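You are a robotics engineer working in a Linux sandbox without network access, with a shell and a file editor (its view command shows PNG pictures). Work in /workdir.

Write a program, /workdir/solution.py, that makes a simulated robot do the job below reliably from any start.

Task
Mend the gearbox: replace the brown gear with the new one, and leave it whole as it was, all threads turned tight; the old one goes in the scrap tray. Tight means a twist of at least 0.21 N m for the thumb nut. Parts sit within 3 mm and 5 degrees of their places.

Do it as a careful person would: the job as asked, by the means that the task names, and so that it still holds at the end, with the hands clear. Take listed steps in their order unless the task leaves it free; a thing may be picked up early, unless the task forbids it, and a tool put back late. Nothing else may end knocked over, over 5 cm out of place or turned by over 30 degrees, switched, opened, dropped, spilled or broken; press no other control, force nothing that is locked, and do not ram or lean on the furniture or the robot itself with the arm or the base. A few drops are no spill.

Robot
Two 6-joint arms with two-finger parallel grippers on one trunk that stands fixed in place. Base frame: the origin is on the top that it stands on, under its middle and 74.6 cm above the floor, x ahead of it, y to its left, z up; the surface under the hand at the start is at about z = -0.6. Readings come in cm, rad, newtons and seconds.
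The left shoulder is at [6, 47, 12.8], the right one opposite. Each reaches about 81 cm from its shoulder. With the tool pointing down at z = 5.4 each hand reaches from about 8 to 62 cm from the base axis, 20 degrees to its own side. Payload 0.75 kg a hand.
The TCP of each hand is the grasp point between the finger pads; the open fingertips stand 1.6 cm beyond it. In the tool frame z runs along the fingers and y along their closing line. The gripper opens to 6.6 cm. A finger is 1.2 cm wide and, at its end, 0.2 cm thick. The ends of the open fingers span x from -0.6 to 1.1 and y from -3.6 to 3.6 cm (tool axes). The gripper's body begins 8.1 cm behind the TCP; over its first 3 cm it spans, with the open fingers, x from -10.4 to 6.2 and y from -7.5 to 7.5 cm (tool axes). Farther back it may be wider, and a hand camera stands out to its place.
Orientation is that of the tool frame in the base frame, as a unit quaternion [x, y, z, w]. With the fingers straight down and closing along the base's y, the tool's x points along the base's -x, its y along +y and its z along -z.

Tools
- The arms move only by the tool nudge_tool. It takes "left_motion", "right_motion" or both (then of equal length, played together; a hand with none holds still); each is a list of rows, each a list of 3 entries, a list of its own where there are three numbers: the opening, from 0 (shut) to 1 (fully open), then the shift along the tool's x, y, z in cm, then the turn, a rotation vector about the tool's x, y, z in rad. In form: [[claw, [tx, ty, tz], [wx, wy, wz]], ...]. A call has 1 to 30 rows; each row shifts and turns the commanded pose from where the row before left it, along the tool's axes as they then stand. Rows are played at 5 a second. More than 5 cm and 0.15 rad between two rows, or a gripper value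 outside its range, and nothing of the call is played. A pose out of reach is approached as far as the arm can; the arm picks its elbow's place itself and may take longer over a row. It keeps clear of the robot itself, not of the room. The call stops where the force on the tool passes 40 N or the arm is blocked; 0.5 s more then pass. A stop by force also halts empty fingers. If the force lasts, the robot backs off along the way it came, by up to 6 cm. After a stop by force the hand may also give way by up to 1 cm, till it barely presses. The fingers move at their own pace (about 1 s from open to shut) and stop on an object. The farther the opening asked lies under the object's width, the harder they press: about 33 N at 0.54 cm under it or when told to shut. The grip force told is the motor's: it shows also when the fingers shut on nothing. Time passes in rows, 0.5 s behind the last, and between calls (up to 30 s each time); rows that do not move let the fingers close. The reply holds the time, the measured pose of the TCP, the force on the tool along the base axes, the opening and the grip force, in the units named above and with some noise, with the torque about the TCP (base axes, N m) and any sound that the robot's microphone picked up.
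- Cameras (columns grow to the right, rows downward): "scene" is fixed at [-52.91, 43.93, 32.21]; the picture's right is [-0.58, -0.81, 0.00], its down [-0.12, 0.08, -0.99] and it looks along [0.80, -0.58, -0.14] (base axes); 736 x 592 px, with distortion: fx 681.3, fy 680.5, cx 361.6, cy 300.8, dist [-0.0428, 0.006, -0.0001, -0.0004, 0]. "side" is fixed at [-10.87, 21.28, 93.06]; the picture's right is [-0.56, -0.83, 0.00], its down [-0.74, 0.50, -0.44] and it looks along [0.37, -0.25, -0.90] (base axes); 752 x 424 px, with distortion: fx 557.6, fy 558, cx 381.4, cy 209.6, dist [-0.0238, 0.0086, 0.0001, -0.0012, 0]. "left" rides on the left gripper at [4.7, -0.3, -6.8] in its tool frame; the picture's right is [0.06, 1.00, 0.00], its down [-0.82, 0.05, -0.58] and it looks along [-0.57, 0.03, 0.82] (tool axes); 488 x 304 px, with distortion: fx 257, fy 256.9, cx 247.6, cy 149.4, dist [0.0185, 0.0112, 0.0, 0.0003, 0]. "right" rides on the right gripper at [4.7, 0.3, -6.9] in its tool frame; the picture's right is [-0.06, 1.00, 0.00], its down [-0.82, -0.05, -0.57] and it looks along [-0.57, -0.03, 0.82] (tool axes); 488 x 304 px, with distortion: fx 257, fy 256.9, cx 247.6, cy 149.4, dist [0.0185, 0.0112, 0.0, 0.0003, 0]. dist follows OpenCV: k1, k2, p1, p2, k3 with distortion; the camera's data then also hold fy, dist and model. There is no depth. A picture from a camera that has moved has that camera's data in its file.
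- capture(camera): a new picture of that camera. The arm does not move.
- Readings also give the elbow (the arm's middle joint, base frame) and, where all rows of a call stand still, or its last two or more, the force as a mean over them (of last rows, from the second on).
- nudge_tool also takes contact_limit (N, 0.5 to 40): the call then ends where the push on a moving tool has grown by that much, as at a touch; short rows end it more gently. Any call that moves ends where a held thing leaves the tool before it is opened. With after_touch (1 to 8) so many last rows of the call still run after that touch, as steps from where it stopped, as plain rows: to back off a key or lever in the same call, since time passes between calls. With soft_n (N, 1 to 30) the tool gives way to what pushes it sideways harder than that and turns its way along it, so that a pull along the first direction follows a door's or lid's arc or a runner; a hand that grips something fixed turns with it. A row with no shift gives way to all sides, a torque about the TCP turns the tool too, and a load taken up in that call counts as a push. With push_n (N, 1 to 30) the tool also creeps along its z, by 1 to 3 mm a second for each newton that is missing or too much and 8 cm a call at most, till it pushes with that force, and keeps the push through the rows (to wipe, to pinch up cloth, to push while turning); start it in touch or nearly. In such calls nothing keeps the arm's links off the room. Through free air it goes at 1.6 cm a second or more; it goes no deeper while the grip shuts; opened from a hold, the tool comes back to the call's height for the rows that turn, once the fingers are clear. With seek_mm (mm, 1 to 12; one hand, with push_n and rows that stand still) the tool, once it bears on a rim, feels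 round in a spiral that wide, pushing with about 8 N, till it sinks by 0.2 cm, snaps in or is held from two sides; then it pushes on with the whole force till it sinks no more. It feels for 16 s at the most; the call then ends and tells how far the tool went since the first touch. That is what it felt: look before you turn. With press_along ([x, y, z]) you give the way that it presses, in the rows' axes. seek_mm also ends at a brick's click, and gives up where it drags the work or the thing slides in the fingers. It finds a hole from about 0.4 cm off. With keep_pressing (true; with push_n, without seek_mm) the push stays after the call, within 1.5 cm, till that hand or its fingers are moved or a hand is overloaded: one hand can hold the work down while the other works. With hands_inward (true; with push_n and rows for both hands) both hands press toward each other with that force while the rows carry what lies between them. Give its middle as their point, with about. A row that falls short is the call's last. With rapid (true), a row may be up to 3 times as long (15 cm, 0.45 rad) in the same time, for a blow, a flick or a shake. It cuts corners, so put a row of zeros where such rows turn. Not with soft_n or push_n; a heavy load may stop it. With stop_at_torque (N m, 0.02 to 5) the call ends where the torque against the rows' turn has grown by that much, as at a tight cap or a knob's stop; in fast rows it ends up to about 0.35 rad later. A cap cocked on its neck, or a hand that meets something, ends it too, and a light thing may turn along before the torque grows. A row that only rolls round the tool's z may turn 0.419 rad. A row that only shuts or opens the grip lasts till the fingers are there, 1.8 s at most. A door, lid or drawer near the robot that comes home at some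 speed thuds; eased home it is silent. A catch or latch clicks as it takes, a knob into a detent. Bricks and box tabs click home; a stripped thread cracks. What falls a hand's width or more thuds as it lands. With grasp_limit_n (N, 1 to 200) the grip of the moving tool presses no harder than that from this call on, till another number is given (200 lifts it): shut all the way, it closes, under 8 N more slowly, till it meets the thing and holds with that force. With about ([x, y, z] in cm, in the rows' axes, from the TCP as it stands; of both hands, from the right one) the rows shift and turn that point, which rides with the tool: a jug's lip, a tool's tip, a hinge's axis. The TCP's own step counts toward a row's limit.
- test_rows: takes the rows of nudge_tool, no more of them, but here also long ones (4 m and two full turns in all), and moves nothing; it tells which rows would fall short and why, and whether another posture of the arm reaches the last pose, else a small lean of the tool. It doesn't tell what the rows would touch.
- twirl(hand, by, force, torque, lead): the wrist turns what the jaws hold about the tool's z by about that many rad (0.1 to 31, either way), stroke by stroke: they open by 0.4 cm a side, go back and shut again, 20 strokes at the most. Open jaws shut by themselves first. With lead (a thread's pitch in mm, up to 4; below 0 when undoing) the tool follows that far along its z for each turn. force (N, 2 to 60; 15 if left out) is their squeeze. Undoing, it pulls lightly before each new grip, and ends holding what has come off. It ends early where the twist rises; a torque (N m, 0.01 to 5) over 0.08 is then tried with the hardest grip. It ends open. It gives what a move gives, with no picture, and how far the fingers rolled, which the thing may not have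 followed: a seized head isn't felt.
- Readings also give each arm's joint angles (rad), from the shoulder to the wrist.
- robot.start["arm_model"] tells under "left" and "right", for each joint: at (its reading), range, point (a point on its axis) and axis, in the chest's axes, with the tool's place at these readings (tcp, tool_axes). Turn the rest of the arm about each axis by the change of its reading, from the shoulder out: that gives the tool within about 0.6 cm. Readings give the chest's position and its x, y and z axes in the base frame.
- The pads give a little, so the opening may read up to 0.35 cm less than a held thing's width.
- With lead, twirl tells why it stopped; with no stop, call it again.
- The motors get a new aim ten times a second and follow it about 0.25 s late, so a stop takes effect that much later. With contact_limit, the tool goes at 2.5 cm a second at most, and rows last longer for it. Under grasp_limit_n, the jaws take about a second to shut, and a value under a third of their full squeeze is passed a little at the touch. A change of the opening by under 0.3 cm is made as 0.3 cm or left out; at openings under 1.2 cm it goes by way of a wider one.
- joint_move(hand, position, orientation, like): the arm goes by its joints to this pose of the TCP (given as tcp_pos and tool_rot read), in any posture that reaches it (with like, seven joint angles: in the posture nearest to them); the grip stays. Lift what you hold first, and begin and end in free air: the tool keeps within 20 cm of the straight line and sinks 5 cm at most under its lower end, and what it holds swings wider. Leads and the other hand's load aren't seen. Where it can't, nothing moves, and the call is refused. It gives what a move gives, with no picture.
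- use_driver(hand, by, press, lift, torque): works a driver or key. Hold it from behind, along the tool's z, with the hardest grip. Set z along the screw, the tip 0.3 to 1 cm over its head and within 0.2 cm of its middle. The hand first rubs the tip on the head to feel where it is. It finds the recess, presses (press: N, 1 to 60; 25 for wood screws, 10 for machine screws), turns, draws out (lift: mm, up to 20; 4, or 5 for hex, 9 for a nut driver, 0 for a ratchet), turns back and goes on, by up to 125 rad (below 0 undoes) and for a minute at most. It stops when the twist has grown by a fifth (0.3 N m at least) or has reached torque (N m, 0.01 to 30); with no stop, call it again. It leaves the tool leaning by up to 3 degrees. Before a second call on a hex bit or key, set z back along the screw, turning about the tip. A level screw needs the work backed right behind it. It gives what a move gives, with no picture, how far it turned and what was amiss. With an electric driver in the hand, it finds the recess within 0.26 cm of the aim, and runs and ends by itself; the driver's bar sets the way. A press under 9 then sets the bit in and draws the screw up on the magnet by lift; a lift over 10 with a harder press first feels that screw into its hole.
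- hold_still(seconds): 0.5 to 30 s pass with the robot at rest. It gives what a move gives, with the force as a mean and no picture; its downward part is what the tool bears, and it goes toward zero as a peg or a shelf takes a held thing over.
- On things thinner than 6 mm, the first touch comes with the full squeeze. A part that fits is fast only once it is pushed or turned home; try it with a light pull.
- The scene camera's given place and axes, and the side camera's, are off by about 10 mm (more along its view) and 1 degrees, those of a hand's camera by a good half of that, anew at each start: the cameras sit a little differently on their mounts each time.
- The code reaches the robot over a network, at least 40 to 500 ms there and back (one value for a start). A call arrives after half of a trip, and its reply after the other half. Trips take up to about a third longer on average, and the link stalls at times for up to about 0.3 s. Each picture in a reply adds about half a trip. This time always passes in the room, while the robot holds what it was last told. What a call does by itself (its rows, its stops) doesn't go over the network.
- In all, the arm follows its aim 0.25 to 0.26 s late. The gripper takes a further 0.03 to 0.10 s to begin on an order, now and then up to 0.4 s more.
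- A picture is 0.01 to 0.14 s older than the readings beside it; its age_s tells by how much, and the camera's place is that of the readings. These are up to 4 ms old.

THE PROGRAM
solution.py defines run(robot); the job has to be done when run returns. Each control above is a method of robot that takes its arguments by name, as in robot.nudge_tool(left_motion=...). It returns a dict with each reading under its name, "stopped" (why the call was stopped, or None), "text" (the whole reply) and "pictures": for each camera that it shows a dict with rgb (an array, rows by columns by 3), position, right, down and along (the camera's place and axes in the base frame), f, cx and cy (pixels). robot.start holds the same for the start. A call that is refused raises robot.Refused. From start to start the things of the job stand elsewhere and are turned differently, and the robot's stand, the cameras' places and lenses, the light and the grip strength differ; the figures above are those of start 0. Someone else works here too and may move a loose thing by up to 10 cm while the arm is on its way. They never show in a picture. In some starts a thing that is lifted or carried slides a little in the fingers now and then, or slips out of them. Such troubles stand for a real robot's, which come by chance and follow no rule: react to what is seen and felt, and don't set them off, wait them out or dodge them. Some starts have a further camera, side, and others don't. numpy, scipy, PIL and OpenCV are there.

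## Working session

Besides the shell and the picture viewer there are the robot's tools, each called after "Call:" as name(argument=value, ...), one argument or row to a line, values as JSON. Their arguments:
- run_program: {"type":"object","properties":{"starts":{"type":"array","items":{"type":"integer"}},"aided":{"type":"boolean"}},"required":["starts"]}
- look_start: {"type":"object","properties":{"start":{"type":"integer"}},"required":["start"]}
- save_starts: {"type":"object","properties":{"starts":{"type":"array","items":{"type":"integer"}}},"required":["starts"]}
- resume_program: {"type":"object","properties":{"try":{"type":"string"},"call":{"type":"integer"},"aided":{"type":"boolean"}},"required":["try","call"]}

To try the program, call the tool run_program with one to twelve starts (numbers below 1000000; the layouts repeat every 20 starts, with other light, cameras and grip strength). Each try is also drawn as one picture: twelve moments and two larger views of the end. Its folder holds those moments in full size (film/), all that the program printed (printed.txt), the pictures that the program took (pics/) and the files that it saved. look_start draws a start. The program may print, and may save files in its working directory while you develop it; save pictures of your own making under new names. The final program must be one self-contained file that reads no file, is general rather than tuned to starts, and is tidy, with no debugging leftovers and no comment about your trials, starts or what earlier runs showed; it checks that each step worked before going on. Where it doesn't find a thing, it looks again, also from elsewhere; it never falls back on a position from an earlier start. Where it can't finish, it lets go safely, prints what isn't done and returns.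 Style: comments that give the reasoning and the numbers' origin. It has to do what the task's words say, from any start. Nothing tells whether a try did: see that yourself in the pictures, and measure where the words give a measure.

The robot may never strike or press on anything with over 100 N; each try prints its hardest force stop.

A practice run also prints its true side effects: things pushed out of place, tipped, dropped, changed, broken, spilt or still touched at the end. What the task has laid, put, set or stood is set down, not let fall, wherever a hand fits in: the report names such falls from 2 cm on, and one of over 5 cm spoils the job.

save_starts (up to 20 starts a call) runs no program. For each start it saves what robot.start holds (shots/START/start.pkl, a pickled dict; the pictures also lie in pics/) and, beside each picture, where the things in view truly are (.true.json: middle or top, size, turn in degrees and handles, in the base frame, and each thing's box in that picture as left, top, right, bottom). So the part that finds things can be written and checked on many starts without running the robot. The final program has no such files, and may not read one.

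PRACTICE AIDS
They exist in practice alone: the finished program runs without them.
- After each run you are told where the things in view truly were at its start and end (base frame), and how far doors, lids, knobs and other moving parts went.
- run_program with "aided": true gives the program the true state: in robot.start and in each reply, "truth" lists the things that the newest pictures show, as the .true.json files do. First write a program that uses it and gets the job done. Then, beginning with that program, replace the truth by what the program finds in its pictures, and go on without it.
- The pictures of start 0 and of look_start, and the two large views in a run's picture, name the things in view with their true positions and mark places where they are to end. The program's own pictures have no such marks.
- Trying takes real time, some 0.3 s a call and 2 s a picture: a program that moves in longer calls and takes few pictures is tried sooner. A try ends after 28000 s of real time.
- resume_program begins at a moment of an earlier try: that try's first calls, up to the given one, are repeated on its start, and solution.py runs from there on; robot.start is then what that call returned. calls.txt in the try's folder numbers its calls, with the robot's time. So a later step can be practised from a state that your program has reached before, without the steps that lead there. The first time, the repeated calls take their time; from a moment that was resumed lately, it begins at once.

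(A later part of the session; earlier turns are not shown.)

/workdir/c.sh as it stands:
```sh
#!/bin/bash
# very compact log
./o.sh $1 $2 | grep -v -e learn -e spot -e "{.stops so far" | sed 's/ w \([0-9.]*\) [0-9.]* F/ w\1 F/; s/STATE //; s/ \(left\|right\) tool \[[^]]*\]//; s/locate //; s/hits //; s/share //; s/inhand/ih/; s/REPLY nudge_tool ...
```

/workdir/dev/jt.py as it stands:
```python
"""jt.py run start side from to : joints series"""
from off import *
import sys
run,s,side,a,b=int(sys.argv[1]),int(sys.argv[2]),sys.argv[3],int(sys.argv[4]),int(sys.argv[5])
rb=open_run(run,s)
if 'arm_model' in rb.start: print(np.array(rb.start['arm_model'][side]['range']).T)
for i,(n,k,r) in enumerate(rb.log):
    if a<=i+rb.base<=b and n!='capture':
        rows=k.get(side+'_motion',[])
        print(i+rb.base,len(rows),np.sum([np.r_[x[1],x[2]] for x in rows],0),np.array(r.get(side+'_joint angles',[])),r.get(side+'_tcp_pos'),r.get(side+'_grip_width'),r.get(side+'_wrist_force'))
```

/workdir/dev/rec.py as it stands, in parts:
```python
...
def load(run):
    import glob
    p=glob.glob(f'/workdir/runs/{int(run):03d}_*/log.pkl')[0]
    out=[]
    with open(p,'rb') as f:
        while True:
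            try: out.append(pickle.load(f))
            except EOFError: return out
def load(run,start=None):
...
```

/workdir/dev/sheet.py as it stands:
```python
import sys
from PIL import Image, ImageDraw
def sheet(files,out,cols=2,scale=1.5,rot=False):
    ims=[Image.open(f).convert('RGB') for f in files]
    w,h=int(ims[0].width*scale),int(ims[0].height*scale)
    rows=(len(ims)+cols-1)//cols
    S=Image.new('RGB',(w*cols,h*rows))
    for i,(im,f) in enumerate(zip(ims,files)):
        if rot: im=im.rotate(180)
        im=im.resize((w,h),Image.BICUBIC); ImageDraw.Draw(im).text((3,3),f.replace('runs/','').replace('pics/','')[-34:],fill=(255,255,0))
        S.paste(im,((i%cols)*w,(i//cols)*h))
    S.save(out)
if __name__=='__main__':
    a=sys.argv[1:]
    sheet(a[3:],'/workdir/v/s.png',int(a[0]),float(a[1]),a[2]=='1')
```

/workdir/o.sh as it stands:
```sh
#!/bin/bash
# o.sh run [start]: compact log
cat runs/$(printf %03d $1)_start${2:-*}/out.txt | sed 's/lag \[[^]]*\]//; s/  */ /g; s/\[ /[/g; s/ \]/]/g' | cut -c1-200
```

Call:
run_program(
  starts=[18,20,23,24,26,27,28,29,30,31,32,33],
  aided=true,
)

```text
start 18: the program ran to its end; ended at 1685 s after 712 calls; force stops 0; side effects: none; picture: runs/037_start18/film.png
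truly, at the start (base frame, cm): brass pinion middle [9.4, 10.0, 3.4], turned -84.0 degrees; large gear middle [10.6, 0.0, 2.0], turned -84.0 degrees; new gear middle [1.4, -20.2, 0.6], turned 86.0 degrees; bridge bar middle [10.1, 4.5, 3.8], turned -84.0 degrees; hand wheel middle [9.4, 10.0, 7.2], turned -84.0 degrees; thumb nut middle [8.8, 15.3, 5.2], turned -84.0 degrees; thumb nut middle [11.3, -6.2, 5.2], turned -84.0 degrees; brown gear middle [9.9, 6.0, 2.0], turned -84.0 degrees; scrap top [21.1, -22.8, -0.2], turned -52.0 degrees; scrap tray middle [21.1, -22.8, 0.6], turned -52.0 degrees; leaflet middle [42.4, 20.3, 12.7], turned -86.0 degrees; oil can middle [54.5, -40.7, 8.7], turned -72.0 degrees
truly, at the end (base frame, cm): brass pinion middle [9.5, 10.0, 3.4], turned -83.0 degrees; large gear middle [10.6, 0.0, 2.0], turned -84.0 degrees; new gear middle [9.9, 5.9, 2.0], turned 96.0 degrees; bridge bar middle [10.0, 4.5, 3.8], turned -84.0 degrees; hand wheel middle [9.5, 9.9, 7.2], turned -83.0 degrees; thumb nut middle [8.8, 15.3, 5.2], turned 173.0 degrees; thumb nut middle [11.3, -6.2, 5.2], turned 132.0 degrees; brown gear middle [20.9, -22.9, 1.0], turned 6.0 degrees; scrap top [21.1, -22.8, -0.2], turned -52.0 degrees; scrap tray middle [21.1, -22.8, 0.6], turned -52.0 degrees; leaflet middle [42.4, 20.3, 12.7], turned -86.0 degrees; oil can middle [54.5, -40.7, 8.7], turned -72.0 degrees
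thumb nut tightened to 0.42 N m
thumb nut tightened to 0.43 N m
done

start 20: the program ran to its end; ended at 1116 s after 491 calls; force stops 0; side effects: none; picture: runs/037_start20/film.png
truly, at the start (base frame, cm): brass pinion middle [21.2, 15.6, 3.9], turned -87.0 degrees; large gear middle [21.7, 5.5, 2.4], turned -87.0 degrees; new gear middle [10.6, -13.8, 1.0], turned 84.0 degrees; bridge bar middle [21.4, 10.1, 4.3], turned -87.0 degrees; hand wheel middle [21.2, 15.6, 7.6], turned -87.0 degrees; thumb nut middle [20.9, 20.9, 5.6], turned -87.0 degrees; thumb nut middle [21.9, -0.7, 5.6], turned -87.0 degrees; brown gear middle [21.4, 11.5, 2.4], turned -87.0 degrees; scrap top [26.9, -12.6, 0.2], turned 104.0 degrees; scrap tray middle [26.9, -12.6, 1.1], turned 104.0 degrees; leaflet middle [49.2, 11.8, 13.1], turned -75.0 degrees
truly, at the end (base frame, cm): brass pinion middle [21.2, 15.6, 3.9], turned -87.0 degrees; large gear middle [21.7, 5.5, 2.4], turned -87.0 degrees; new gear middle [21.4, 11.5, 2.4], turned -52.0 degrees; bridge bar middle [21.4, 10.1, 4.3], turned -87.0 degrees; hand wheel middle [9.2, 16.0, 2.4], turned -29.0 degrees; thumb nut middle [20.4, 31.3, 0.7], turned 34.0 degrees; thumb nut middle [37.6, -10.2, 0.7], turned 122.0 degrees; brown gear middle [26.8, -13.2, 1.4], turned 48.0 degrees; scrap top [26.9, -12.6, 0.2], turned 104.0 degrees; scrap tray middle [26.9, -12.6, 1.1], turned 104.0 degrees; leaflet middle [49.2, 11.8, 13.1], turned -75.0 degrees
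trying again: the thumb nut did not stay where it was put
trying again: the new gear is not where it was
trying again: the thumb nut is not where it was
trying again: the thumb nut is not where it was
trying again: the thumb nut is not where it was
trying again: the thumb nut is not where it was
trying again: the thumb nut is not where it was
trying again: the thumb nut is not where it was
not done: too much trouble with the thumb nut

start 23: the program ran to its end; ended at 1520 s after 663 calls; force stops 0; side effects: none; picture: runs/037_start23/film.png
truly, at the start (base frame, cm): brass pinion middle [10.4, 14.8, 3.2], turned -77.0 degrees; large gear middle [12.7, 5.0, 1.8], turned -77.0 degrees; new gear middle [25.9, 9.0, 0.4], turned 76.0 degrees; bridge bar middle [11.7, 9.5, 3.6], turned -77.0 degrees; hand wheel middle [10.4, 14.8, 7.0], turned -77.0 degrees; thumb nut middle [9.2, 20.0, 5.0], turned -77.0 degrees; thumb nut middle [14.2, -1.0, 5.0], turned -77.0 degrees; brown gear middle [11.3, 10.9, 1.8], turned -77.0 degrees; scrap top [14.1, -19.7, -0.4], turned -106.0 degrees; leaflet middle [46.8, 10.9, 12.5], turned -79.0 degrees; scrap tray middle [14.1, -19.7, 0.4], turned -106.0 degrees
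truly, at the end (base frame, cm): brass pinion middle [10.4, 14.9, 3.2], turned -76.0 degrees; large gear middle [12.7, 5.0, 1.8], turned -77.0 degrees; new gear middle [11.3, 10.9, 1.8], turned 175.0 degrees; bridge bar middle [11.7, 9.5, 3.6], turned -77.0 degrees; hand wheel middle [10.4, 14.8, 7.0], turned -76.0 degrees; thumb nut middle [9.2, 20.0, 5.0], turned -120.0 degrees; thumb nut middle [14.2, -1.0, 5.0], turned 176.0 degrees; brown gear middle [14.3, -19.7, 0.8], turned 71.0 degrees; scrap top [14.1, -19.7, -0.4], turned -106.0 degrees; scrap tray middle [14.1, -19.7, 0.4], turned -106.0 degrees; leaflet middle [46.8, 10.9, 12.5], turned -79.0 degrees
thumb nut tightened to 0.42 N m
thumb nut tightened to 0.39 N m
done

start 24: the program crashed; ended at 937 s after 424 calls; force stops 0; side effects: gd nut1 is still touched; picture: runs/037_start24/film.png
truly, at the start (base frame, cm): brass pinion middle [33.9, 14.8, 3.7], turned -90.0 degrees; large gear middle [33.8, 4.7, 2.2], turned -90.0 degrees; new gear middle [15.3, -4.7, 0.8], turned 34.0 degrees; bridge bar middle [33.8, 9.3, 4.1], turned -90.0 degrees; hand wheel middle [33.9, 14.8, 7.4], turned -90.0 degrees; thumb nut middle [33.9, 20.1, 5.4], turned -90.0 degrees; thumb nut middle [33.7, -1.5, 5.4], turned -90.0 degrees; brown gear middle [33.8, 10.8, 2.2], turned -90.0 degrees; scrap top [33.6, -20.2, 0.0], turned 106.0 degrees; scrap tray middle [33.6, -20.2, 0.9], turned 106.0 degrees; leaflet middle [60.9, 6.8, 12.9], turned -79.0 degrees
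truly, at the end (base frame, cm): brass pinion middle [33.9, 14.9, 3.7], turned -90.0 degrees; large gear middle [33.8, 4.7, 2.2], turned -90.0 degrees; new gear middle [33.9, 10.8, 2.2], turned -91.0 degrees; bridge bar middle [33.8, 9.3, 4.1], turned -90.0 degrees; hand wheel middle [22.0, 15.3, 2.2], turned -31.0 degrees; thumb nut middle [33.9, 30.3, 0.5], turned 30.0 degrees; thumb nut middle [33.7, -1.1, 7.1], turned 149.0 degrees; brown gear middle [33.5, -19.8, 1.2], turned 20.0 degrees; scrap top [33.6, -20.2, 0.0], turned 106.0 degrees; scrap tray middle [33.6, -20.2, 0.9], turned 106.0 degrees; leaflet middle [60.9, 6.8, 12.9], turned -79.0 degrees
trying again: the thumb nut does not get over its place
Traceback (most recent call last):
  File "solution.py", line 1878, in run
    try: _run(dbg_start(robot))
         ~~~~^^^^^^^^^^^^^^^^^^
  File "solution.py", line 1786, in run
    job.mend()
    ~~~~~~~~^^
  File "solution.py", line 1778, in mend
    self.persist(step, part)
    ~~~~~~~~~~~~^^^^^^^^^^^^
  File "solution.py", line 1762, in persist
    self.free_hands()
    ~~~~~~~~~~~~~~~^^
  File "solution.py", line 1748, in free_hands
    if self.room(arm, arm.tool, arm.width).min() < 1:
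       ~~~~~~~~~^^^^^^^^^^^^^^^^^^^^^^^^^^
  File "solution.py", line 1109, in room
    points = carry(arm.true_tool(joints, self.state), balls[:, :3])
                   ~~~~~~~~~~~~~^^^^^^^^^^^^^^^^^^^^
  File "solution.py", line 642, in true_tool
    tool = self.chain.forward(joints + self.bend(joints, state))[0]
                                       ~~~~~~~~~^^^^^^^^^^^^^^^
  File "solution.py", line 638, in bend
    levers = self.chain.forward(joints)[1][2, 1:3] / 40
             ~~~~~~~~~~~~~~~~~~^^^^^^^^
  File "solution.py", line 582, in forward
    for axis, point, angle in zip(self.axes, self.points, joints - self.zero):
                                                          ~~~~~~~^~~~~~~~~~~
ValueError: operands could not be broadcast together with shapes (4,4) (6,)

start 26: the program ran to its end; ended at 1789 s after 718 calls; force stops 0; side effects: none; picture: runs/037_start26/film.png
truly, at the start (base frame, cm): brass pinion middle [28.6, 14.2, 3.3], turned -95.0 degrees; large gear middle [27.6, 4.1, 1.9], turned -95.0 degrees; new gear middle [3.7, -11.7, 0.5], turned -175.0 degrees; bridge bar middle [28.1, 8.7, 3.7], turned -95.0 degrees; hand wheel middle [28.6, 14.2, 7.1], turned -95.0 degrees; thumb nut middle [29.0, 19.5, 5.1], turned -95.0 degrees; thumb nut middle [27.1, -2.0, 5.1], turned -95.0 degrees; brown gear middle [28.2, 10.2, 1.9], turned -95.0 degrees; scrap top [31.0, -15.9, -0.3], turned 111.0 degrees; scrap tray middle [31.0, -15.9, 0.5], turned 111.0 degrees; leaflet middle [52.9, 5.5, 12.5], turned -95.0 degrees
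truly, at the end (base frame, cm): brass pinion middle [28.6, 14.2, 3.3], turned -95.0 degrees; large gear middle [27.6, 4.1, 1.9], turned -95.0 degrees; new gear middle [28.2, 10.2, 1.9], turned 139.0 degrees; bridge bar middle [28.0, 8.8, 3.7], turned -95.0 degrees; hand wheel middle [28.5, 14.2, 7.1], turned -95.0 degrees; thumb nut middle [29.0, 19.5, 5.1], turned -173.0 degrees; thumb nut middle [27.1, -2.0, 5.1], turned -180.0 degrees; brown gear middle [31.1, -16.3, 0.9], turned 96.0 degrees; scrap top [31.0, -15.9, -0.3], turned 111.0 degrees; scrap tray middle [31.0, -15.9, 0.5], turned 111.0 degrees
trying again: the brown gear is not where it was
thumb nut tightened to 0.47 N m
thumb nut tightened to 0.46 N m
done

start 27: the program ran to its end; ended at 1467 s after 640 calls; force stops 0; side effects: none; picture: runs/037_start27/film.png
truly, at the start (base frame, cm): brass pinion middle [18.3, 20.1, 3.4], turned -76.0 degrees; large gear middle [20.8, 10.3, 1.9], turned -76.0 degrees; new gear middle [8.4, -7.8, 0.5], turned -83.0 degrees; bridge bar middle [19.7, 14.8, 3.8], turned -76.0 degrees; hand wheel middle [18.3, 20.1, 7.1], turned -76.0 degrees; thumb nut middle [17.0, 25.2, 5.1], turned -76.0 degrees; thumb nut middle [22.3, 4.3, 5.1], turned -76.0 degrees; brown gear middle [19.3, 16.2, 1.9], turned -76.0 degrees; scrap top [30.1, -15.1, -0.3], turned -82.0 degrees; leaflet middle [38.9, 34.1, 12.6], turned -71.0 degrees; scrap tray middle [30.1, -15.1, 0.6], turned -82.0 degrees; oil can middle [69.8, -24.0, 8.6], turned -64.0 degrees
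truly, at the end (base frame, cm): brass pinion middle [18.3, 20.1, 3.4], turned -76.0 degrees; large gear middle [20.8, 10.3, 1.9], turned -76.0 degrees; new gear middle [19.3, 16.2, 1.9], turned -131.0 degrees; bridge bar middle [19.7, 14.8, 3.8], turned -76.0 degrees; hand wheel middle [18.3, 20.1, 7.1], turned -76.0 degrees; thumb nut middle [17.0, 25.2, 5.1], turned 147.0 degrees; thumb nut middle [22.3, 4.3, 5.1], turned -177.0 degrees; brown gear middle [30.1, -15.1, 0.9], turned 97.0 degrees; scrap top [30.1, -15.1, -0.3], turned -82.0 degrees; leaflet middle [38.9, 34.1, 12.6], turned -71.0 degrees; scrap tray middle [30.1, -15.1, 0.6], turned -82.0 degrees
thumb nut tightened to 0.55 N m
thumb nut tightened to 0.48 N m
done

start 28: the program ran to its end; ended at 1499 s after 657 calls; force stops 0; side effects: none; picture: runs/037_start28/film.png
truly, at the start (base frame, cm): brass pinion middle [18.1, 7.2, 3.6], turned -99.0 degrees; large gear middle [16.5, -2.8, 2.1], turned -99.0 degrees; new gear middle [0.0, -19.5, 0.7], turned 151.0 degrees; bridge bar middle [17.2, 1.7, 4.0], turned -99.0 degrees; hand wheel middle [18.1, 7.2, 7.3], turned -99.0 degrees; thumb nut middle [19.0, 12.4, 5.3], turned -99.0 degrees; thumb nut middle [15.5, -8.9, 5.3], turned -99.0 degrees; brown gear middle [17.5, 3.2, 2.1], turned -99.0 degrees; scrap top [21.1, -23.1, -0.1], turned -106.0 degrees; leaflet middle [45.0, -3.5, 12.8], turned -109.0 degrees; scrap tray middle [21.1, -23.1, 0.8], turned -106.0 degrees; oil can middle [47.7, -53.8, 8.8], turned -87.0 degrees
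truly, at the end (base frame, cm): brass pinion middle [18.1, 7.2, 3.6], turned -100.0 degrees; large gear middle [16.5, -2.8, 2.1], turned -99.0 degrees; new gear middle [17.4, 3.2, 2.1], turned -172.0 degrees; bridge bar middle [17.2, 1.8, 4.0], turned -99.0 degrees; hand wheel middle [18.1, 7.1, 7.3], turned -99.0 degrees; thumb nut middle [19.0, 12.4, 5.3], turned 138.0 degrees; thumb nut middle [15.5, -8.9, 5.3], turned 177.0 degrees; brown gear middle [20.9, -23.4, 1.1], turned -109.0 degrees; scrap top [21.1, -23.1, -0.1], turned -106.0 degrees; scrap tray middle [21.1, -23.1, 0.8], turned -106.0 degrees; oil can middle [47.7, -53.8, 8.8], turned -87.0 degrees
thumb nut tightened to 0.45 N m
thumb nut tightened to 0.44 N m
done

start 29: the program ran to its end; ended at 1614 s after 690 calls; force stops 0; side effects: none; picture: runs/037_start29/film.png
truly, at the start (base frame, cm): brass pinion middle [31.9, 12.5, 3.5], turned -84.0 degrees; large gear middle [32.9, 2.5, 2.0], turned -84.0 degrees; new gear middle [13.3, -7.0, 0.6], turned 44.0 degrees; bridge bar middle [32.4, 7.0, 3.9], turned -84.0 degrees; hand wheel middle [31.9, 12.5, 7.2], turned -84.0 degrees; thumb nut middle [31.4, 17.8, 5.2], turned -84.0 degrees; thumb nut middle [33.5, -3.7, 5.2], turned -84.0 degrees; brown gear middle [32.3, 8.5, 2.0], turned -84.0 degrees; scrap top [47.2, -11.0, -0.2], turned 72.0 degrees; scrap tray middle [47.2, -11.0, 0.7], turned 72.0 degrees; leaflet middle [67.2, 5.9, 12.7], turned -87.0 degrees
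truly, at the end (base frame, cm): brass pinion middle [31.9, 12.5, 3.5], turned -84.0 degrees; large gear middle [32.9, 2.5, 2.0], turned -84.0 degrees; new gear middle [32.3, 8.5, 2.0], turned -85.0 degrees; bridge bar middle [32.3, 7.0, 3.9], turned -84.0 degrees; hand wheel middle [31.9, 12.5, 7.2], turned -84.0 degrees; thumb nut middle [31.4, 17.8, 5.2], turned -165.0 degrees; thumb nut middle [33.5, -3.7, 5.2], turned 176.0 degrees; brown gear middle [47.7, -10.4, 1.0], turned 73.0 degrees; scrap top [47.2, -11.0, -0.2], turned 72.0 degrees
thumb nut tightened to 0.45 N m
trying again: the thumb nut is not where it was
thumb nut tightened to 0.50 N m
done

start 30: the program crashed; ended at 1038 s after 391 calls; force stops 0; side effects: gd bridge is still touched; picture: runs/037_start30/film.png
truly, at the start (base frame, cm): brass pinion middle [15.0, 1.5, 3.8], turned -100.0 degrees; large gear middle [13.2, -8.5, 2.3], turned -100.0 degrees; new gear middle [26.2, -1.3, 0.9], turned 23.0 degrees; bridge bar middle [14.0, -4.0, 4.2], turned -100.0 degrees; hand wheel middle [15.0, 1.5, 7.5], turned -100.0 degrees; thumb nut middle [16.0, 6.7, 5.5], turned -100.0 degrees; thumb nut middle [12.1, -14.6, 5.5], turned -100.0 degrees; brown gear middle [14.3, -2.5, 2.3], turned -100.0 degrees; scrap top [17.6, -29.3, 0.1], turned -115.0 degrees; leaflet middle [47.3, -16.0, 13.0], turned -103.0 degrees; scrap tray middle [17.6, -29.3, 1.0], turned -115.0 degrees
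truly, at the end (base frame, cm): brass pinion middle [15.0, 1.5, 3.8], turned -100.0 degrees; large gear middle [13.2, -8.5, 2.3], turned -100.0 degrees; new gear middle [14.3, -2.5, 2.3], turned 60.0 degrees; bridge bar middle [12.7, -10.1, 5.3], turned -99.0 degrees; hand wheel middle [4.7, 11.2, 2.3], turned 20.0 degrees; thumb nut middle [17.7, 16.9, 0.6], turned 20.0 degrees; thumb nut middle [8.2, -24.0, 0.6], turned 80.0 degrees; brown gear middle [17.6, -29.4, 1.3], turned -82.0 degrees; scrap top [17.6, -29.3, 0.1], turned -115.0 degrees; scrap tray middle [17.6, -29.3, 1.0], turned -115.0 degrees; leaflet middle [47.3, -16.0, 13.0], turned -103.0 degrees; oil can middle [43.3, -60.2, 9.0], turned -88.0 degrees
trying again: the bridge bar does not come free
Traceback (most recent call last):
  File "solution.py", line 1878, in run
    try: _run(dbg_start(robot))
         ~~~~^^^^^^^^^^^^^^^^^^
  File "solution.py", line 1786, in run
    job.mend()
    ~~~~~~~~^^
  File "solution.py", line 1778, in mend
    self.persist(step, part)
    ~~~~~~~~~~~~^^^^^^^^^^^^
  File "solution.py", line 1762, in persist
    self.free_hands()
    ~~~~~~~~~~~~~~~^^
  File "solution.py", line 1748, in free_hands
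    if self.room(arm, arm.tool, arm.width).min() < 1:
       ~~~~~~~~~^^^^^^^^^^^^^^^^^^^^^^^^^^
  File "solution.py", line 1109, in room
    points = carry(arm.true_tool(joints, self.state), balls[:, :3])
                   ~~~~~~~~~~~~~^^^^^^^^^^^^^^^^^^^^
  File "solution.py", line 642, in true_tool
    tool = self.chain.forward(joints + self.bend(joints, state))[0]
                                       ~~~~~~~~~^^^^^^^^^^^^^^^
  File "solution.py", line 638, in bend
    levers = self.chain.forward(joints)[1][2, 1:3] / 40
             ~~~~~~~~~~~~~~~~~~^^^^^^^^
  File "solution.py", line 582, in forward
    for axis, point, angle in zip(self.axes, self.points, joints - self.zero):
                                                          ~~~~~~~^~~~~~~~~~~
ValueError: operands could not be broadcast together with shapes (4,4) (6,)

start 31: the program ran to its end; ended at 1451 s after 659 calls; force stops 0; side effects: none; picture: runs/037_start31/film.png
truly, at the start (base frame, cm): brass pinion middle [25.0, -1.8, 3.4], turned -98.0 degrees; large gear middle [23.6, -11.8, 2.0], turned -98.0 degrees; new gear middle [30.3, -23.5, 0.6], turned -27.0 degrees; bridge bar middle [24.2, -7.3, 3.8], turned -98.0 degrees; hand wheel middle [25.0, -1.8, 7.2], turned -98.0 degrees; thumb nut middle [25.7, 3.4, 5.2], turned -98.0 degrees; thumb nut middle [22.8, -18.0, 5.2], turned -98.0 degrees; brown gear middle [24.4, -5.8, 2.0], turned -98.0 degrees; scrap top [23.9, -37.1, -0.2], turned -103.0 degrees; scrap tray middle [23.9, -37.1, 0.6], turned -103.0 degrees; leaflet middle [51.8, -20.4, 12.7], turned -111.0 degrees
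truly, at the end (base frame, cm): brass pinion middle [25.0, -1.8, 3.4], turned -98.0 degrees; large gear middle [23.6, -11.8, 2.0], turned -98.0 degrees; new gear middle [24.4, -5.8, 2.0], turned -63.0 degrees; bridge bar middle [24.3, -7.3, 3.8], turned -98.0 degrees; hand wheel middle [25.0, -1.8, 7.2], turned -98.0 degrees; thumb nut middle [25.7, 3.4, 5.2], turned 141.0 degrees; thumb nut middle [22.8, -18.0, 5.2], turned 174.0 degrees; brown gear middle [25.0, -36.8, 1.0], turned -111.0 degrees; scrap top [23.9, -37.1, -0.2], turned -103.0 degrees; scrap tray middle [23.9, -37.1, 0.6], turned -103.0 degrees; leaflet middle [51.8, -20.4, 12.7], turned -111.0 degrees
thumb nut tightened to 0.44 N m
thumb nut tightened to 0.47 N m
done

start 32: the program ran to its end; ended at 1801 s after 691 calls; force stops 0; side effects: none; picture: runs/037_start32/film.png
truly, at the start (base frame, cm): brass pinion middle [16.5, 14.3, 3.3], turned -76.0 degrees; large gear middle [19.0, 4.5, 1.8], turned -76.0 degrees; new gear middle [12.9, -20.0, 0.4], turned -164.0 degrees; bridge bar middle [17.8, 9.0, 3.7], turned -76.0 degrees; hand wheel middle [16.5, 14.3, 7.0], turned -76.0 degrees; thumb nut middle [15.2, 19.5, 5.0], turned -76.0 degrees; thumb nut middle [20.5, -1.5, 5.0], turned -76.0 degrees; brown gear middle [17.5, 10.4, 1.8], turned -76.0 degrees; scrap top [29.2, -21.5, -0.4], turned -95.0 degrees; leaflet middle [40.0, 24.6, 12.5], turned -82.0 degrees; scrap tray middle [29.2, -21.5, 0.5], turned -95.0 degrees
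truly, at the end (base frame, cm): brass pinion middle [16.5, 14.3, 3.3], turned -76.0 degrees; large gear middle [19.0, 4.5, 1.8], turned -76.0 degrees; new gear middle [17.5, 10.4, 1.8], turned 104.0 degrees; bridge bar middle [17.9, 8.9, 3.7], turned -76.0 degrees; hand wheel middle [16.5, 14.4, 7.0], turned -75.0 degrees; thumb nut middle [15.2, 19.5, 5.0], turned -138.0 degrees; thumb nut middle [20.5, -1.5, 5.0], turned 155.0 degrees; brown gear middle [29.9, -21.3, 0.8], turned 84.0 degrees; scrap top [29.2, -21.5, -0.4], turned -95.0 degrees; leaflet middle [40.0, 24.6, 12.5], turned -82.0 degrees; scrap tray middle [29.2, -21.5, 0.5], turned -95.0 degrees
thumb nut tightened to 0.43 N m
thumb nut tightened to 0.50 N m
done

start 33: the program ran to its end; ended at 1597 s after 669 calls; force stops 0; side effects: none; picture: runs/037_start33/film.png
truly, at the start (base frame, cm): brass pinion middle [13.5, 5.2, 3.5], turned -60.0 degrees; large gear middle [18.5, -3.6, 2.0], turned -60.0 degrees; new gear middle [25.0, -23.6, 0.6], turned 103.0 degrees; bridge bar middle [16.2, 0.4, 3.9], turned -60.0 degrees; hand wheel middle [13.5, 5.2, 7.2], turned -60.0 degrees; thumb nut middle [10.8, 9.7, 5.2], turned -60.0 degrees; thumb nut middle [21.6, -8.9, 5.2], turned -60.0 degrees; brown gear middle [15.5, 1.7, 2.0], turned -60.0 degrees; scrap top [37.6, -19.9, -0.2], turned -58.0 degrees; leaflet middle [44.1, 9.0, 12.7], turned -66.0 degrees; scrap tray middle [37.6, -19.9, 0.7], turned -58.0 degrees
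truly, at the end (base frame, cm): brass pinion middle [13.5, 5.2, 3.5], turned -57.0 degrees; large gear middle [18.5, -3.6, 2.0], turned -60.0 degrees; new gear middle [15.5, 1.7, 2.0], turned 101.0 degrees; bridge bar middle [16.2, 0.3, 3.9], turned -60.0 degrees; hand wheel middle [13.5, 5.2, 7.2], turned -59.0 degrees; thumb nut middle [10.8, 9.7, 5.2], turned -170.0 degrees; thumb nut middle [21.6, -8.9, 5.2], turned -159.0 degrees; brown gear middle [37.2, -19.4, 1.0], turned 125.0 degrees; scrap top [37.6, -19.9, -0.2], turned -58.0 degrees; scrap tray middle [37.6, -19.9, 0.7], turned -58.0 degrees; leaflet middle [44.1, 9.0, 12.7], turned -66.0 degrees
thumb nut tightened to 0.45 N m
thumb nut tightened to 0.51 N m
done
```

```bash
cd /workdir; ./c.sh 37 20 | grep -n -B7 -A7 "did not stay" | cut -c1-170; echo ------; ./c.sh 37 20 | grep -A16 "STEP tighten" | head -24
```

```text
105-[264] thumb nut 86 0.99 [10.79 0.08 5.75 -90.63 0.95] true [10.81 0.07 5.68 -90.65 1.] ih [-0.36 -0. -1.96 -22.64 0.59]
106-[265] pull w2.69 F [-0.7 -0.9 -2.6] T [0.03 -0.04 0.] part [10.72 0.11 6.56 -90.64 1.21] true [10.71 0.07 6.48 -90.65 1.]
107-[266] lifted w2.69 F [-0.2 -1. -3.1] T [0.03 -0.05 -0.03] part [10.54 0.16 8.1 -90.65 1.11] true [10.51 0.08 8.08 -90.65 1.]
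108-[268] thumb nut 74 0.83 [21.14 14.79 2.21 -150.3 0.14] true [21.3 14.8 2.18 -150.65 0.] ih [-0.37 -0. -1.95 -22.74 0.34]
109-[270] lower 0 w2.69 F [0.4 0.5 2.2] T [-0.07 0.02 -0.05] part [20.86 15.08 0.06 -150.15 0.2] true [21.01 15.11 0.08 -150.65 0.]
110-[274] thumb nut 56 0.58 [20.9 15.15 -0.02 -154.13 0.46] true [21.02 15.21 -0.02 -150.65 0.]
111-[274] thumb nut 57 0.58 [20.9 15.14 -0.04 -150.11 0.44] true [21.02 15.21 -0.02 -150.65 0.]
112:[274] TROUBLE the thumb nut did not stay where it was put [21.02 15.21 -0.02 -150.65 0.]
113-[274] CHECKPOINT t274
114-[278] thumb nut 34 0.70 [20.82 15.2 0.13 8.8 0.4] true [21.02 15.21 -0.02 -150.65 0.]
115-[278] CHECKPOINT s3
116-[278] STEP remove bridge bar
117-[278] plan bridge bar left 0.4 0.0 True
118-[281] bridge bar 244 0.91 [0. 0. 3.98 -0.03 0.28] true [-0.01 -0.03 3.98 0.35 0.]
119-[282] settle 0 [-0.1 0.01 -0.05] [-0.14 0.02 0.19]
------
[457] STEP tighten thumb nut
[457] plan thumb nut right 0.124 247.5 True
[460] thumb nut 50 0.53 [20.95 15.2 0.01 -0.48 0.19] true [21.02 15.21 -0.02 -150.65 0.]
[460] TROUBLE the thumb nut is not where it was [21.02 15.21 -0.02 -150.65 0.]
[460] CHECKPOINT t460
[464] thumb nut 34 0.73 [20.93 15.24 0.16 -1.74 1.1] true [21.02 15.21 -0.02 -150.65 0.]
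[464] plan thumb nut right 0.083 247.5 True
[466] thumb nut 49 0.53 [20.97 15.2 0.02 -1.03 0.29] true [21.02 15.21 -0.02 -150.65 0.]
[466] TROUBLE the thumb nut is not where it was [21.02 15.21 -0.02 -150.65 0.]
[466] CHECKPOINT t466
[470] thumb nut 34 0.70 [20.94 15.25 0.26 -0.61 1.64] true [21.02 15.21 -0.02 -150.65 0.]
[470] plan thumb nut right 0.086 247.5 True
[472] thumb nut 47 0.51 [20.98 15.23 0.03 -0.68 1.02] true [21.02 15.21 -0.02 -150.65 0.]
[472] TROUBLE the thumb nut is not where it was [21.02 15.21 -0.02 -150.65 0.]
[472] CHECKPOINT t472
[476] thumb nut 33 0.69 [20.93 15.28 0.22 -6.79 1.85] true [21.02 15.21 -0.02 -150.65 0.]
[476] plan thumb nut right 0.066 247.5 True
```

```bash
cd /workdir; ./o.sh 37 24 | grep -v "stops so far"| tail -18; echo -----; ./o.sh 37 30 | grep -v "stops so far" | grep -A60 "STEP refit bridge" | cut -c1-190 | head -50
```

```text
[408] locate thumb nut hits 68 share 0.77 [18.94 -7.96 0.05 151.37 0.32] true [18.88 -7.94 -0.02 149.53 0.]
[409] settle 0 [0.11 0. -0.07] [-0.1 -0.11 -0.49]
[410] learn [3] hits 35 share 0.91 [-0.02 -0.01 0.] [-0.01 -0.04 0.03]
[410] locate thumb nut hits 80 share 0.81 [18.93 -7.96 0.04 149.53 0.61] true [18.88 -7.94 -0.02 149.53 0.]
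[411] settle 0 [0.03 0.03 -0.05] [-0.14 0.15 0.03]
[412] STATE shut right tool [18.53 -7.96 2.03 171.67 0.03] w 2.67 33.2 F [-0.3 -0.2 3.1] T [0.06 0.06 0.03] part [18.93 -7.96 0.04 149.53 0.61] true [18.88 -7.94 -0.02 149.53 0.]
[413] learn [3] hits 18 share 0.91 [-0.01 0.01 -0.01] [-0.05 -0.01 0.02]
[413] locate thumb nut hits 77 share 0.96 [18.92 -8.02 0.05 149.42 0.5] true [18.88 -7.94 -0.02 149.53 0.] inhand [-0.39 0. -1.98 -22.25 0.48]
[414] STATE lifted right tool [18.55 -7.89 4.27 171.92 0.2] w 2.67 33.0 F [-0.4 0.7 -4.] T [0.07 0.02 0.02] part [18.94 -7.94 2.29 149.67 0.51] true [18.88 -7.84 2.28 149.53 0.]
[416] learn [3] hits 107 share 0.90 [0.07 0.02 -0.12] [0.09 -0.26 -0.02]
[416] locate thumb nut hits 77 share 0.99 [10.75 -0.15 7.56 -120.03 0.45] true [10.71 -0.11 7.58 -120.47 0.] inhand [-0.36 0. -2.01 -22.15 0.71]
[418] settle 2 [-0.04 -0.02 0.18] [0.14 0.7 -0.14]
[419] learn [3] hits 93 share 0.82 [0. -0. -0.02] [-0. -0.08 -0.04]
[419] locate thumb nut hits 79 share 1.00 [10.88 0.01 6.11 -119.84 0.92] true [10.81 0.09 6.18 -120.47 1.] inhand [-0.36 0.01 -2. -22.05 0.54]
[424] settle 5 [0.32 0.08 -0.23] [-0.39 -0.57 -0.23]
[424] STATE lined up right tool [10.42 -0.46 8.53 -97.8 1.09] w 2.67 32.9 F [0.7 0.3 2.] T [-0.04 0.03 0.] part [10.46 -0.07 6.53 -119.85 0.69] true [10.41 -0.02 6.58 -120.47 1.]
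[424] TROUBLE the thumb nut does not get over its place [10.41 -0.02 6.58 -120.47 1.]
[424] CHECKPOINT t424
-----
[349] STEP refit bridge bar
[351] learn [3] hits 133 share 0.99 [0.02 -0.01 0.04] [0.03 0.05 -0.03]
[351] locate pinion hits 43 share 0.73 [-5.52 0.04 1.4 -0.3 0.31] true [-5.54 -0.03 1.38 0.38 0.]
[353] learn [3] hits 146 share 0.95 [0.02 -0.02 0.01] [0.16 -0.02 -0.02]
[353] locate large gear hits 143 share 0.84 [4.57 -0.01 1.45 -0.03 0.26] true [4.62 0. 1.38 0.38 0.]
[353] plan bridge bar left 0.711 0.0 True
[355] learn [3] hits 36 share 0.77 [-0. -0.02 -0.01] [0.05 -0. 0.03]
[355] locate bridge bar hits 364 share 0.89 [-18.84 10.93 -0.07 45.04 0.55] true [-14.53 15.2 -0.02 45.38 0.]
[357] settle 1 [0. -0.03 -0.05] [0.26 -0.04 0.55]
[358] learn [3] hits 46 share 0.84 [-0.01 0. -0.02] [0.02 -0.05 -0.03]
[358] locate bridge bar hits 379 share 0.88 [-18.83 10.92 -0.08 44.96 0.56] true [-14.53 15.2 -0.02 45.38 0.]
[361] settle 2 [0.01 0.06 0.06] [0.09 -0.14 -0.04]
[362] STATE shut left tool [-18.71 11.06 1.57 45.26 0.51] w 2.57 33.2 F [1. -1.5 -0.6] T [-0.17 -0.04 -0.08] part [-18.83 10.92 -0.08 44.96 0.56] true [-14.53 15.2 -0.02 45.38 0.]
[363] learn [3] hits 0 share 0.00 [0. -0. -0.] [-0. -0. -0.]
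[363] locate bridge bar hits 338 share 0.85 [-18.85 10.93 -0.06 44.96 0.44] true [-14.53 15.2 -0.02 45.38 0.] inhand [-0.17 0. -1.63 -0.3 0.95]
[364] STATE lifted left tool [-19. 10.78 3.53 45.35 1.41] w 2.57 33.4 F [-0.6 0.9 -5.3] T [0.04 0.02 -0.09] part [-19.15 10.63 1.91 45.06 0.7] true [-14.88 14.93 1.68 45.38 1.]
[366] learn [3] hits 162 share 0.95 [-0.01 -0.03 -0.03] [-0.22 -0.05 -0.03]
[366] locate bridge bar hits 264 share 0.85 [-0.02 0.41 8.36 0.41 1.67] true [6.08 0.37 7.88 0.38 2.] inhand [-0.18 -0. -1.61 -0.22 0.61]
[371] settle 5 [-0.07 -0.03 -0.02] [-0.03 0.16 0.05]
[372] learn [3] hits 142 share 0.94 [0.01 0.02 -0.01] [0.04 -0.09 0.03]
[372] locate bridge bar hits 253 share 0.82 [0.06 0.03 7.06 0. 0.13] true [6.15 -0.02 6.98 0.38 0.] inhand [-0.19 -0. -1.61 -0.22 0.56]
[376] settle 4 [0.01 -0.02 0.13] [-0.25 0.25 0.16]
[376] STATE lined up left tool [0.19 0.01 8.53 0.06 0.76] w 2.57 32.6 F [2.1 -10.9 -1.4] T [0.2 -0.03 0.02] part [-0. 0.03 6.92 -0.16 0.36] true [6.05 -0.04 6.88 -0.62 1.]
[377] STATE lower 0 left tool [0.18 -0.16 8.1 0.22 0.64] w 2.57 32.9 F [0.3 -2.3 6.6] T [0.3 -0.02 -0.08] part [-0.02 -0.15 6.49 0. 0.08] true [6.07 -0.14 5.58 0.38 3.]
[378] STATE lower 0 left tool [0.29 -0.13 7.95 0.06 0.6] w 2.57 33.2 F [-0.7 -3.1 4.2] T [0.23 -0.06 0.09] part [0.1 -0.12 6.34 -0.16 0.29] true [6.17 -0.12 4.88 0.38 5.]
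[380] REPLY nudge_tool 979.8 {'the left tool went since the first touch': [0.23, -0.22, -0.41]}
[380] STATE lower 1 left tool [0.48 0.08 7.46 -1.99 0.49] w 2.57 32.6 F [-1. 12.1 6.1] T [-0.19 0.01 0.14] part [0.28 0.09 5.85 -2.2 0.46] true [6.25 -0. 2.88 -1.62 9.]
[381] STATE lower 0 left tool [0.47 0.01 7.43 -1.09 1.06] w 2.57 32.8 F [-0.3 -2.8 12.5] T [0.32 0.06 -0.34] part [0.3 0.03 5.82 -1.32 0.96] true [6.27 -0.1 2.88 -0.62 9.]
[383] REPLY nudge_tool 1000.5 {'the left tool went since the first touch': [0.47, -0.06, 0.0]}
[383] STATE lower 1 left tool [0.44 0.49 7.45 -4.18 2.1] w 2.57 33.4 F [0.5 0.6 7.8] T [0.3 0.06 0.07] part [0.3 0.54 5.84 -4.41 1.98] true [6.21 0.19 2.88 -3.62 9.]
[384] STATE lower 2 left tool [0.5 0.19 7.4 -0.37 1.3] w 2.57 33.4 F [3. 2.2 16.] T [0.13 -0.11 -0.16] part [0.34 0.22 5.79 -0.59 1.09] true [6.25 -0. 2.88 -1.62 9.]
[386] REPLY nudge_tool 1023.0 {'the left tool went since the first touch': [-1.15, 0.22, -0.04]}
[386] STATE lower 3 left tool [0.5 -0.93 7.35 3.85 1.77] w 2.57 33.1 F [0.4 1.6 -0.6] T [-0.43 -0.06 0.06] part [0.33 -0.9 5.74 3.63 1.42] true [6.24 -0.51 2.88 4.38 9.]
[387] STATE lower 4 left tool [0.46 -0.29 7.36 -0.29 0.27] w 2.57 32.7 F [0.3 -2.3 6.3] T [-0.14 0.03 -0.15] part [0.28 -0.29 5.75 -0.51 0.58] true [6.29 -0.2 2.88 1.38 9.]
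[388] learn [3] hits 124 share 0.93 [-0. 0.04 -0.02] [-0. -0.07 0.08]
[388] locate bridge bar hits 249 share 0.80 [0.14 -0.28 5.84 1. 8.97] true [6.29 -0.2 2.88 1.38 9.] inhand [-0.3 -0. -1.49 1.21 9.2]
[389] STATE lifted left tool [0.25 -0.51 8.08 0.18 1.49] w 2.58 32.3 F [-1.5 0.9 -21.2] T [-0.43 -0.13 0.2] part [-0.09 -0.53 6.6 1.4 10.66] true [6.3 -0.3 2.78 2.38 11.]
[390] STATE lifted left tool [0.11 -0.4 8.52 0.18 2.04] w 2.57 33.4 F [0. -6.5 -19.] T [-0.12 -0.12 0.37] part [-0.24 -0.42 7.04 1.41 11.15] true [6.3 -0.3 2.78 1.38 11.]
[391] STATE lifted left tool [0.09 -0.28 8.52 -0.47 1.96] w 2.57 32.5 F [3.7 -17.4 -13.4] T [0.03 0.02 0.17] part [-0.27 -0.29 7.05 0.75 11.14] true [6.29 -0.2 2.78 1.38 11.]
[391] TROUBLE the bridge bar does not come free [6.29 -0.2 2.78 1.38 11.]
[391] CHECKPOINT t391
```

```bash
cd /workdir; python3 dev/sheet.py 2 0.8 0 runs/037_start20/v0460.jpg runs/037_start20/v0464.jpg runs/037_start30/v0355.jpg runs/037_start30/v0366.jpg; python3 dev/jt.py 37 24 right 415 424
```

```text
[[-3.05 -1.82  0.    0.03 -3.05 -1.83 -3.05]
 [ 3.05  1.22  0.    3.11  3.05  2.2   3.05]]
415 20 [-2.85 -9.02 -4.55 -0.    0.03 -1.58] [ 1.03  0.68  0.    0.99 -0.01  1.49 -1.91] [33.59, -1.71, 9.36] 2.67 [-4.6, -7.0, -1.3]
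417 5 [ 0.02  0.29  1.65 -0.01  0.    0.  ] [ 1.03  0.69  0.    1.01 -0.02  1.46 -1.91] [33.72, -1.66, 8.11] 2.67 [-0.2, 1.0, 1.6]
418 2 [ 0.05  0.06 -0.79  0.01  0.    0.  ] [ 1.03  0.69  0.    1.01 -0.02  1.46 -1.91] [33.74, -1.81, 7.92] 2.67 [2.6, 4.3, -0.2]
420 2 [-0.05  0.05 -0.07  0.01 -0.    0.01] [ 1.03  0.68  0.    1.04 -0.01  1.43 -1.91] [33.67, -1.92, 7.69] 2.67 [5.0, 9.2, -0.2]
421 2 [ 0.08 -0.2  -0.49  0.01  0.    0.  ] [ 1.02  0.68  0.    1.04 -0.01  1.44 -1.91] [33.69, -2.04, 7.75] 2.67 [1.0, 1.4, -3.4]
422 2 [-0.38 -0.39 -0.31  0.01  0.   -0.01] [ 1.02  0.68  0.    1.04 -0.01  1.43 -1.91] [33.76, -1.91, 7.95] 2.67 [0.7, 0.9, -3.5]
423 2 [-0.07 -0.13 -0.13  0.    0.   -0.  ] [ 1.02  0.68  0.    1.02 -0.01  1.44 -1.91] [33.85, -1.66, 8.44] 2.67 [-0.5, -1.3, -3.0]
424 2 [-0.19  0.3   1.67 -0.03 -0.01 -0.  ] [ 1.03  0.68  0.    1.03 -0.01  1.43 -1.91] [33.64, -1.44, 8.31] 2.67 [0.7, 0.3, 2.0]
```

View /workdir/v/s.png

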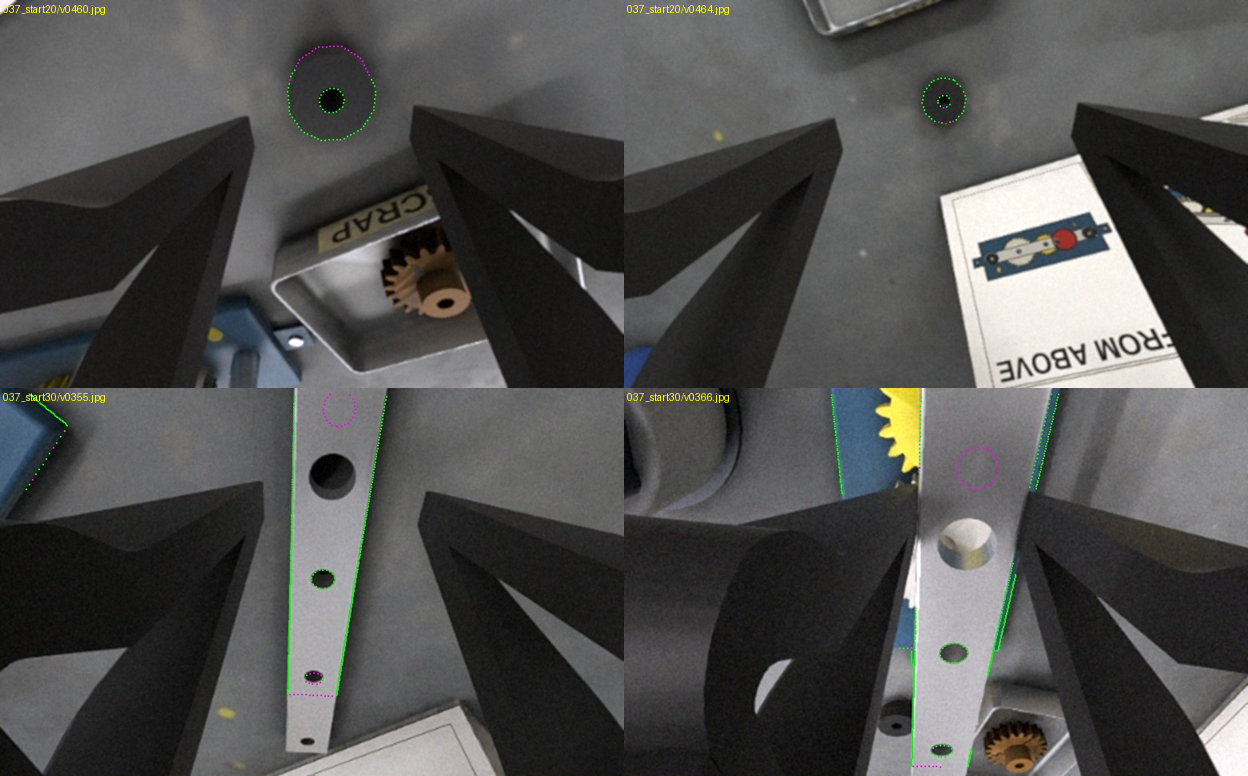

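```bash
cd /workdir; cat > dev/jp.py <<'E'
import sys,pickle,numpy as np
np.set_printoptions(precision=1,suppress=True,linewidth=200)
def J(run,start):
    out=[]
    with open(f'/workdir/runs/{run:03d}_start{start}/joints.pkl','rb') as f:
        while True:
            try: out.append(pickle.load(f))
            except EOFError: return out
if __name__=='__main__':
    run,start,a,b=map(int,sys.argv[1:5])
    for n,side,j0,lag,cmd,j1,free,jac,F in J(run,start):
        if a<=n<=b: print(n,len(cmd),'lag0',lag*1e3,'cmd',(cmd[-1]-j0)*1e3,'moved',(j1-j0)*1e3,'left',(cmd[-1]-j1)*1e3)
E
python3 dev/jp.py 37 24 415 424; ./c.sh 37 26 | grep -B4 -A4 TROUBLE; ./c.sh 37 29 | grep -B3 -A4 TROUBLE
```

```text
415 18 lag0 [ -3.8 -10.6  -6.5   2.    0.   -1.1] cmd [  -59.    316.8  -718.7    -6.3   405.5 -1634.5] moved [  -53.4   301.5  -705.4    -2.2   400.1 -1627.9] left [ -5.6  15.3 -13.3  -4.1   5.4  -6.6]
417 4 lag0 [-5.  13.3 -6.5 -2.   0.  -4. ] cmd [ -5.6  15.9  44.1  -7.8 -45.8   1. ] moved [ -0.3  14.1  16.8  -3.6 -28.1  -1.4] left [ -5.3   1.9  27.3  -4.2 -17.7   2.4]
418 1 lag0 [-5.   1.9  6.5 -2.   0.   2.4] cmd [ -6.1 -15.3  10.7  -2.    0.    2.4] moved [ 0.5 -0.8  7.9 -6.2 -3.4  1.4] left [ -6.6 -14.6   2.8   4.2   3.4   1. ]
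420 1 lag0 [ -5.  -13.3   2.8   2.    0.    1. ] cmd [ -7.4 -25.   21.3  10.3 -16.8   4.1] moved [ -3.6  -9.8  25.3   9.7 -21.9  -0.6] left [ -3.8 -15.2  -3.9   0.6   5.1   4.7]
421 1 lag0 [ -3.8 -13.2  -3.9   0.6   0.    4. ] cmd [ -3.8 -17.8 -12.1   0.6   0.    4. ] moved [-1.9 -2.1  1.7  0.9  3.   0.2] left [ -2.  -15.8 -13.7  -0.4  -3.    3.8]
422 1 lag0 [ -2.  -13.2  -6.5  -0.4   0.    3.8] cmd [  7.2 -13.2 -16.5  -0.4   0.    3.8] moved [-0.5 -1.9 -3.4  1.6 -2.8  1.3] left [  7.7 -11.3 -13.2  -2.    2.8   2.5]
423 1 lag0 [  5.  -11.3  -6.5  -2.    0.    2.5] cmd [  7.1 -11.3 -10.7  -2.    0.    2.5] moved [  0.7  -1.1 -14.6   0.7   4.9   0.3] left [  6.3 -10.2   3.9  -2.7  -4.9   2.2]
424 1 lag0 [  5.  -10.2   3.9  -2.    0.    2.2] cmd [ 6.1 16.8 12.2 -2.   0.   2.2] moved [ 7.6  2.   0.8 -5.5 -5.3  0.4] left [-1.4 14.8 11.4  3.5  5.3  1.8]
[319] lower 0 w2.08 F [-1.7 5.4 3.7] T [0.14 0.04 0.08] part [10.08 -12.01 -0.04 120.22 0.38] true [10.02 -12.03 0.02 120.05 1.]
[323] brown gear 170 0.90 [10.21 -11.99 -0.09 120.15 0.19] true [10.22 -12.01 0.02 120.05 0.]
[323] plan brown gear right 0.015 0.0 True
[326] brown gear NOTHING
[326] TROUBLE the brown gear is not where it was [1.97 -15.15 0.02 111.05 0.]
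[326] CHECKPOINT t326
[330] SURPRISE 88.991 0.659
[330] brown gear 75 0.74 [1.93 -15.58 -0.01 3.91 0.62] true [1.97 -15.15 0.02 111.05 0.]
[332] rectangle scrap tray 0.697 [24.32 5.56 0. 25. 0.] [24.27 5.09 0.02 -153.95 0.]
[534] STEP tighten thumb nut
[534] plan thumb nut left 0.033 247.5 True
[538] thumb nut NOTHING
[538] TROUBLE the thumb nut is not where it was [-28.69 6.18 -0.02 115.42 0.]
[538] CHECKPOINT t538
[542] thumb nut 32 0.96 [-28.8 6.25 0.16 8.9 0.26] true [-28.69 6.18 -0.02 115.42 0.]
[542] plan thumb nut left 0.031 337.5 True
[544] thumb nut 72 0.77 [-28.77 6.35 0.07 24.44 0.07] true [-28.69 6.18 -0.02 115.42 0.]
```

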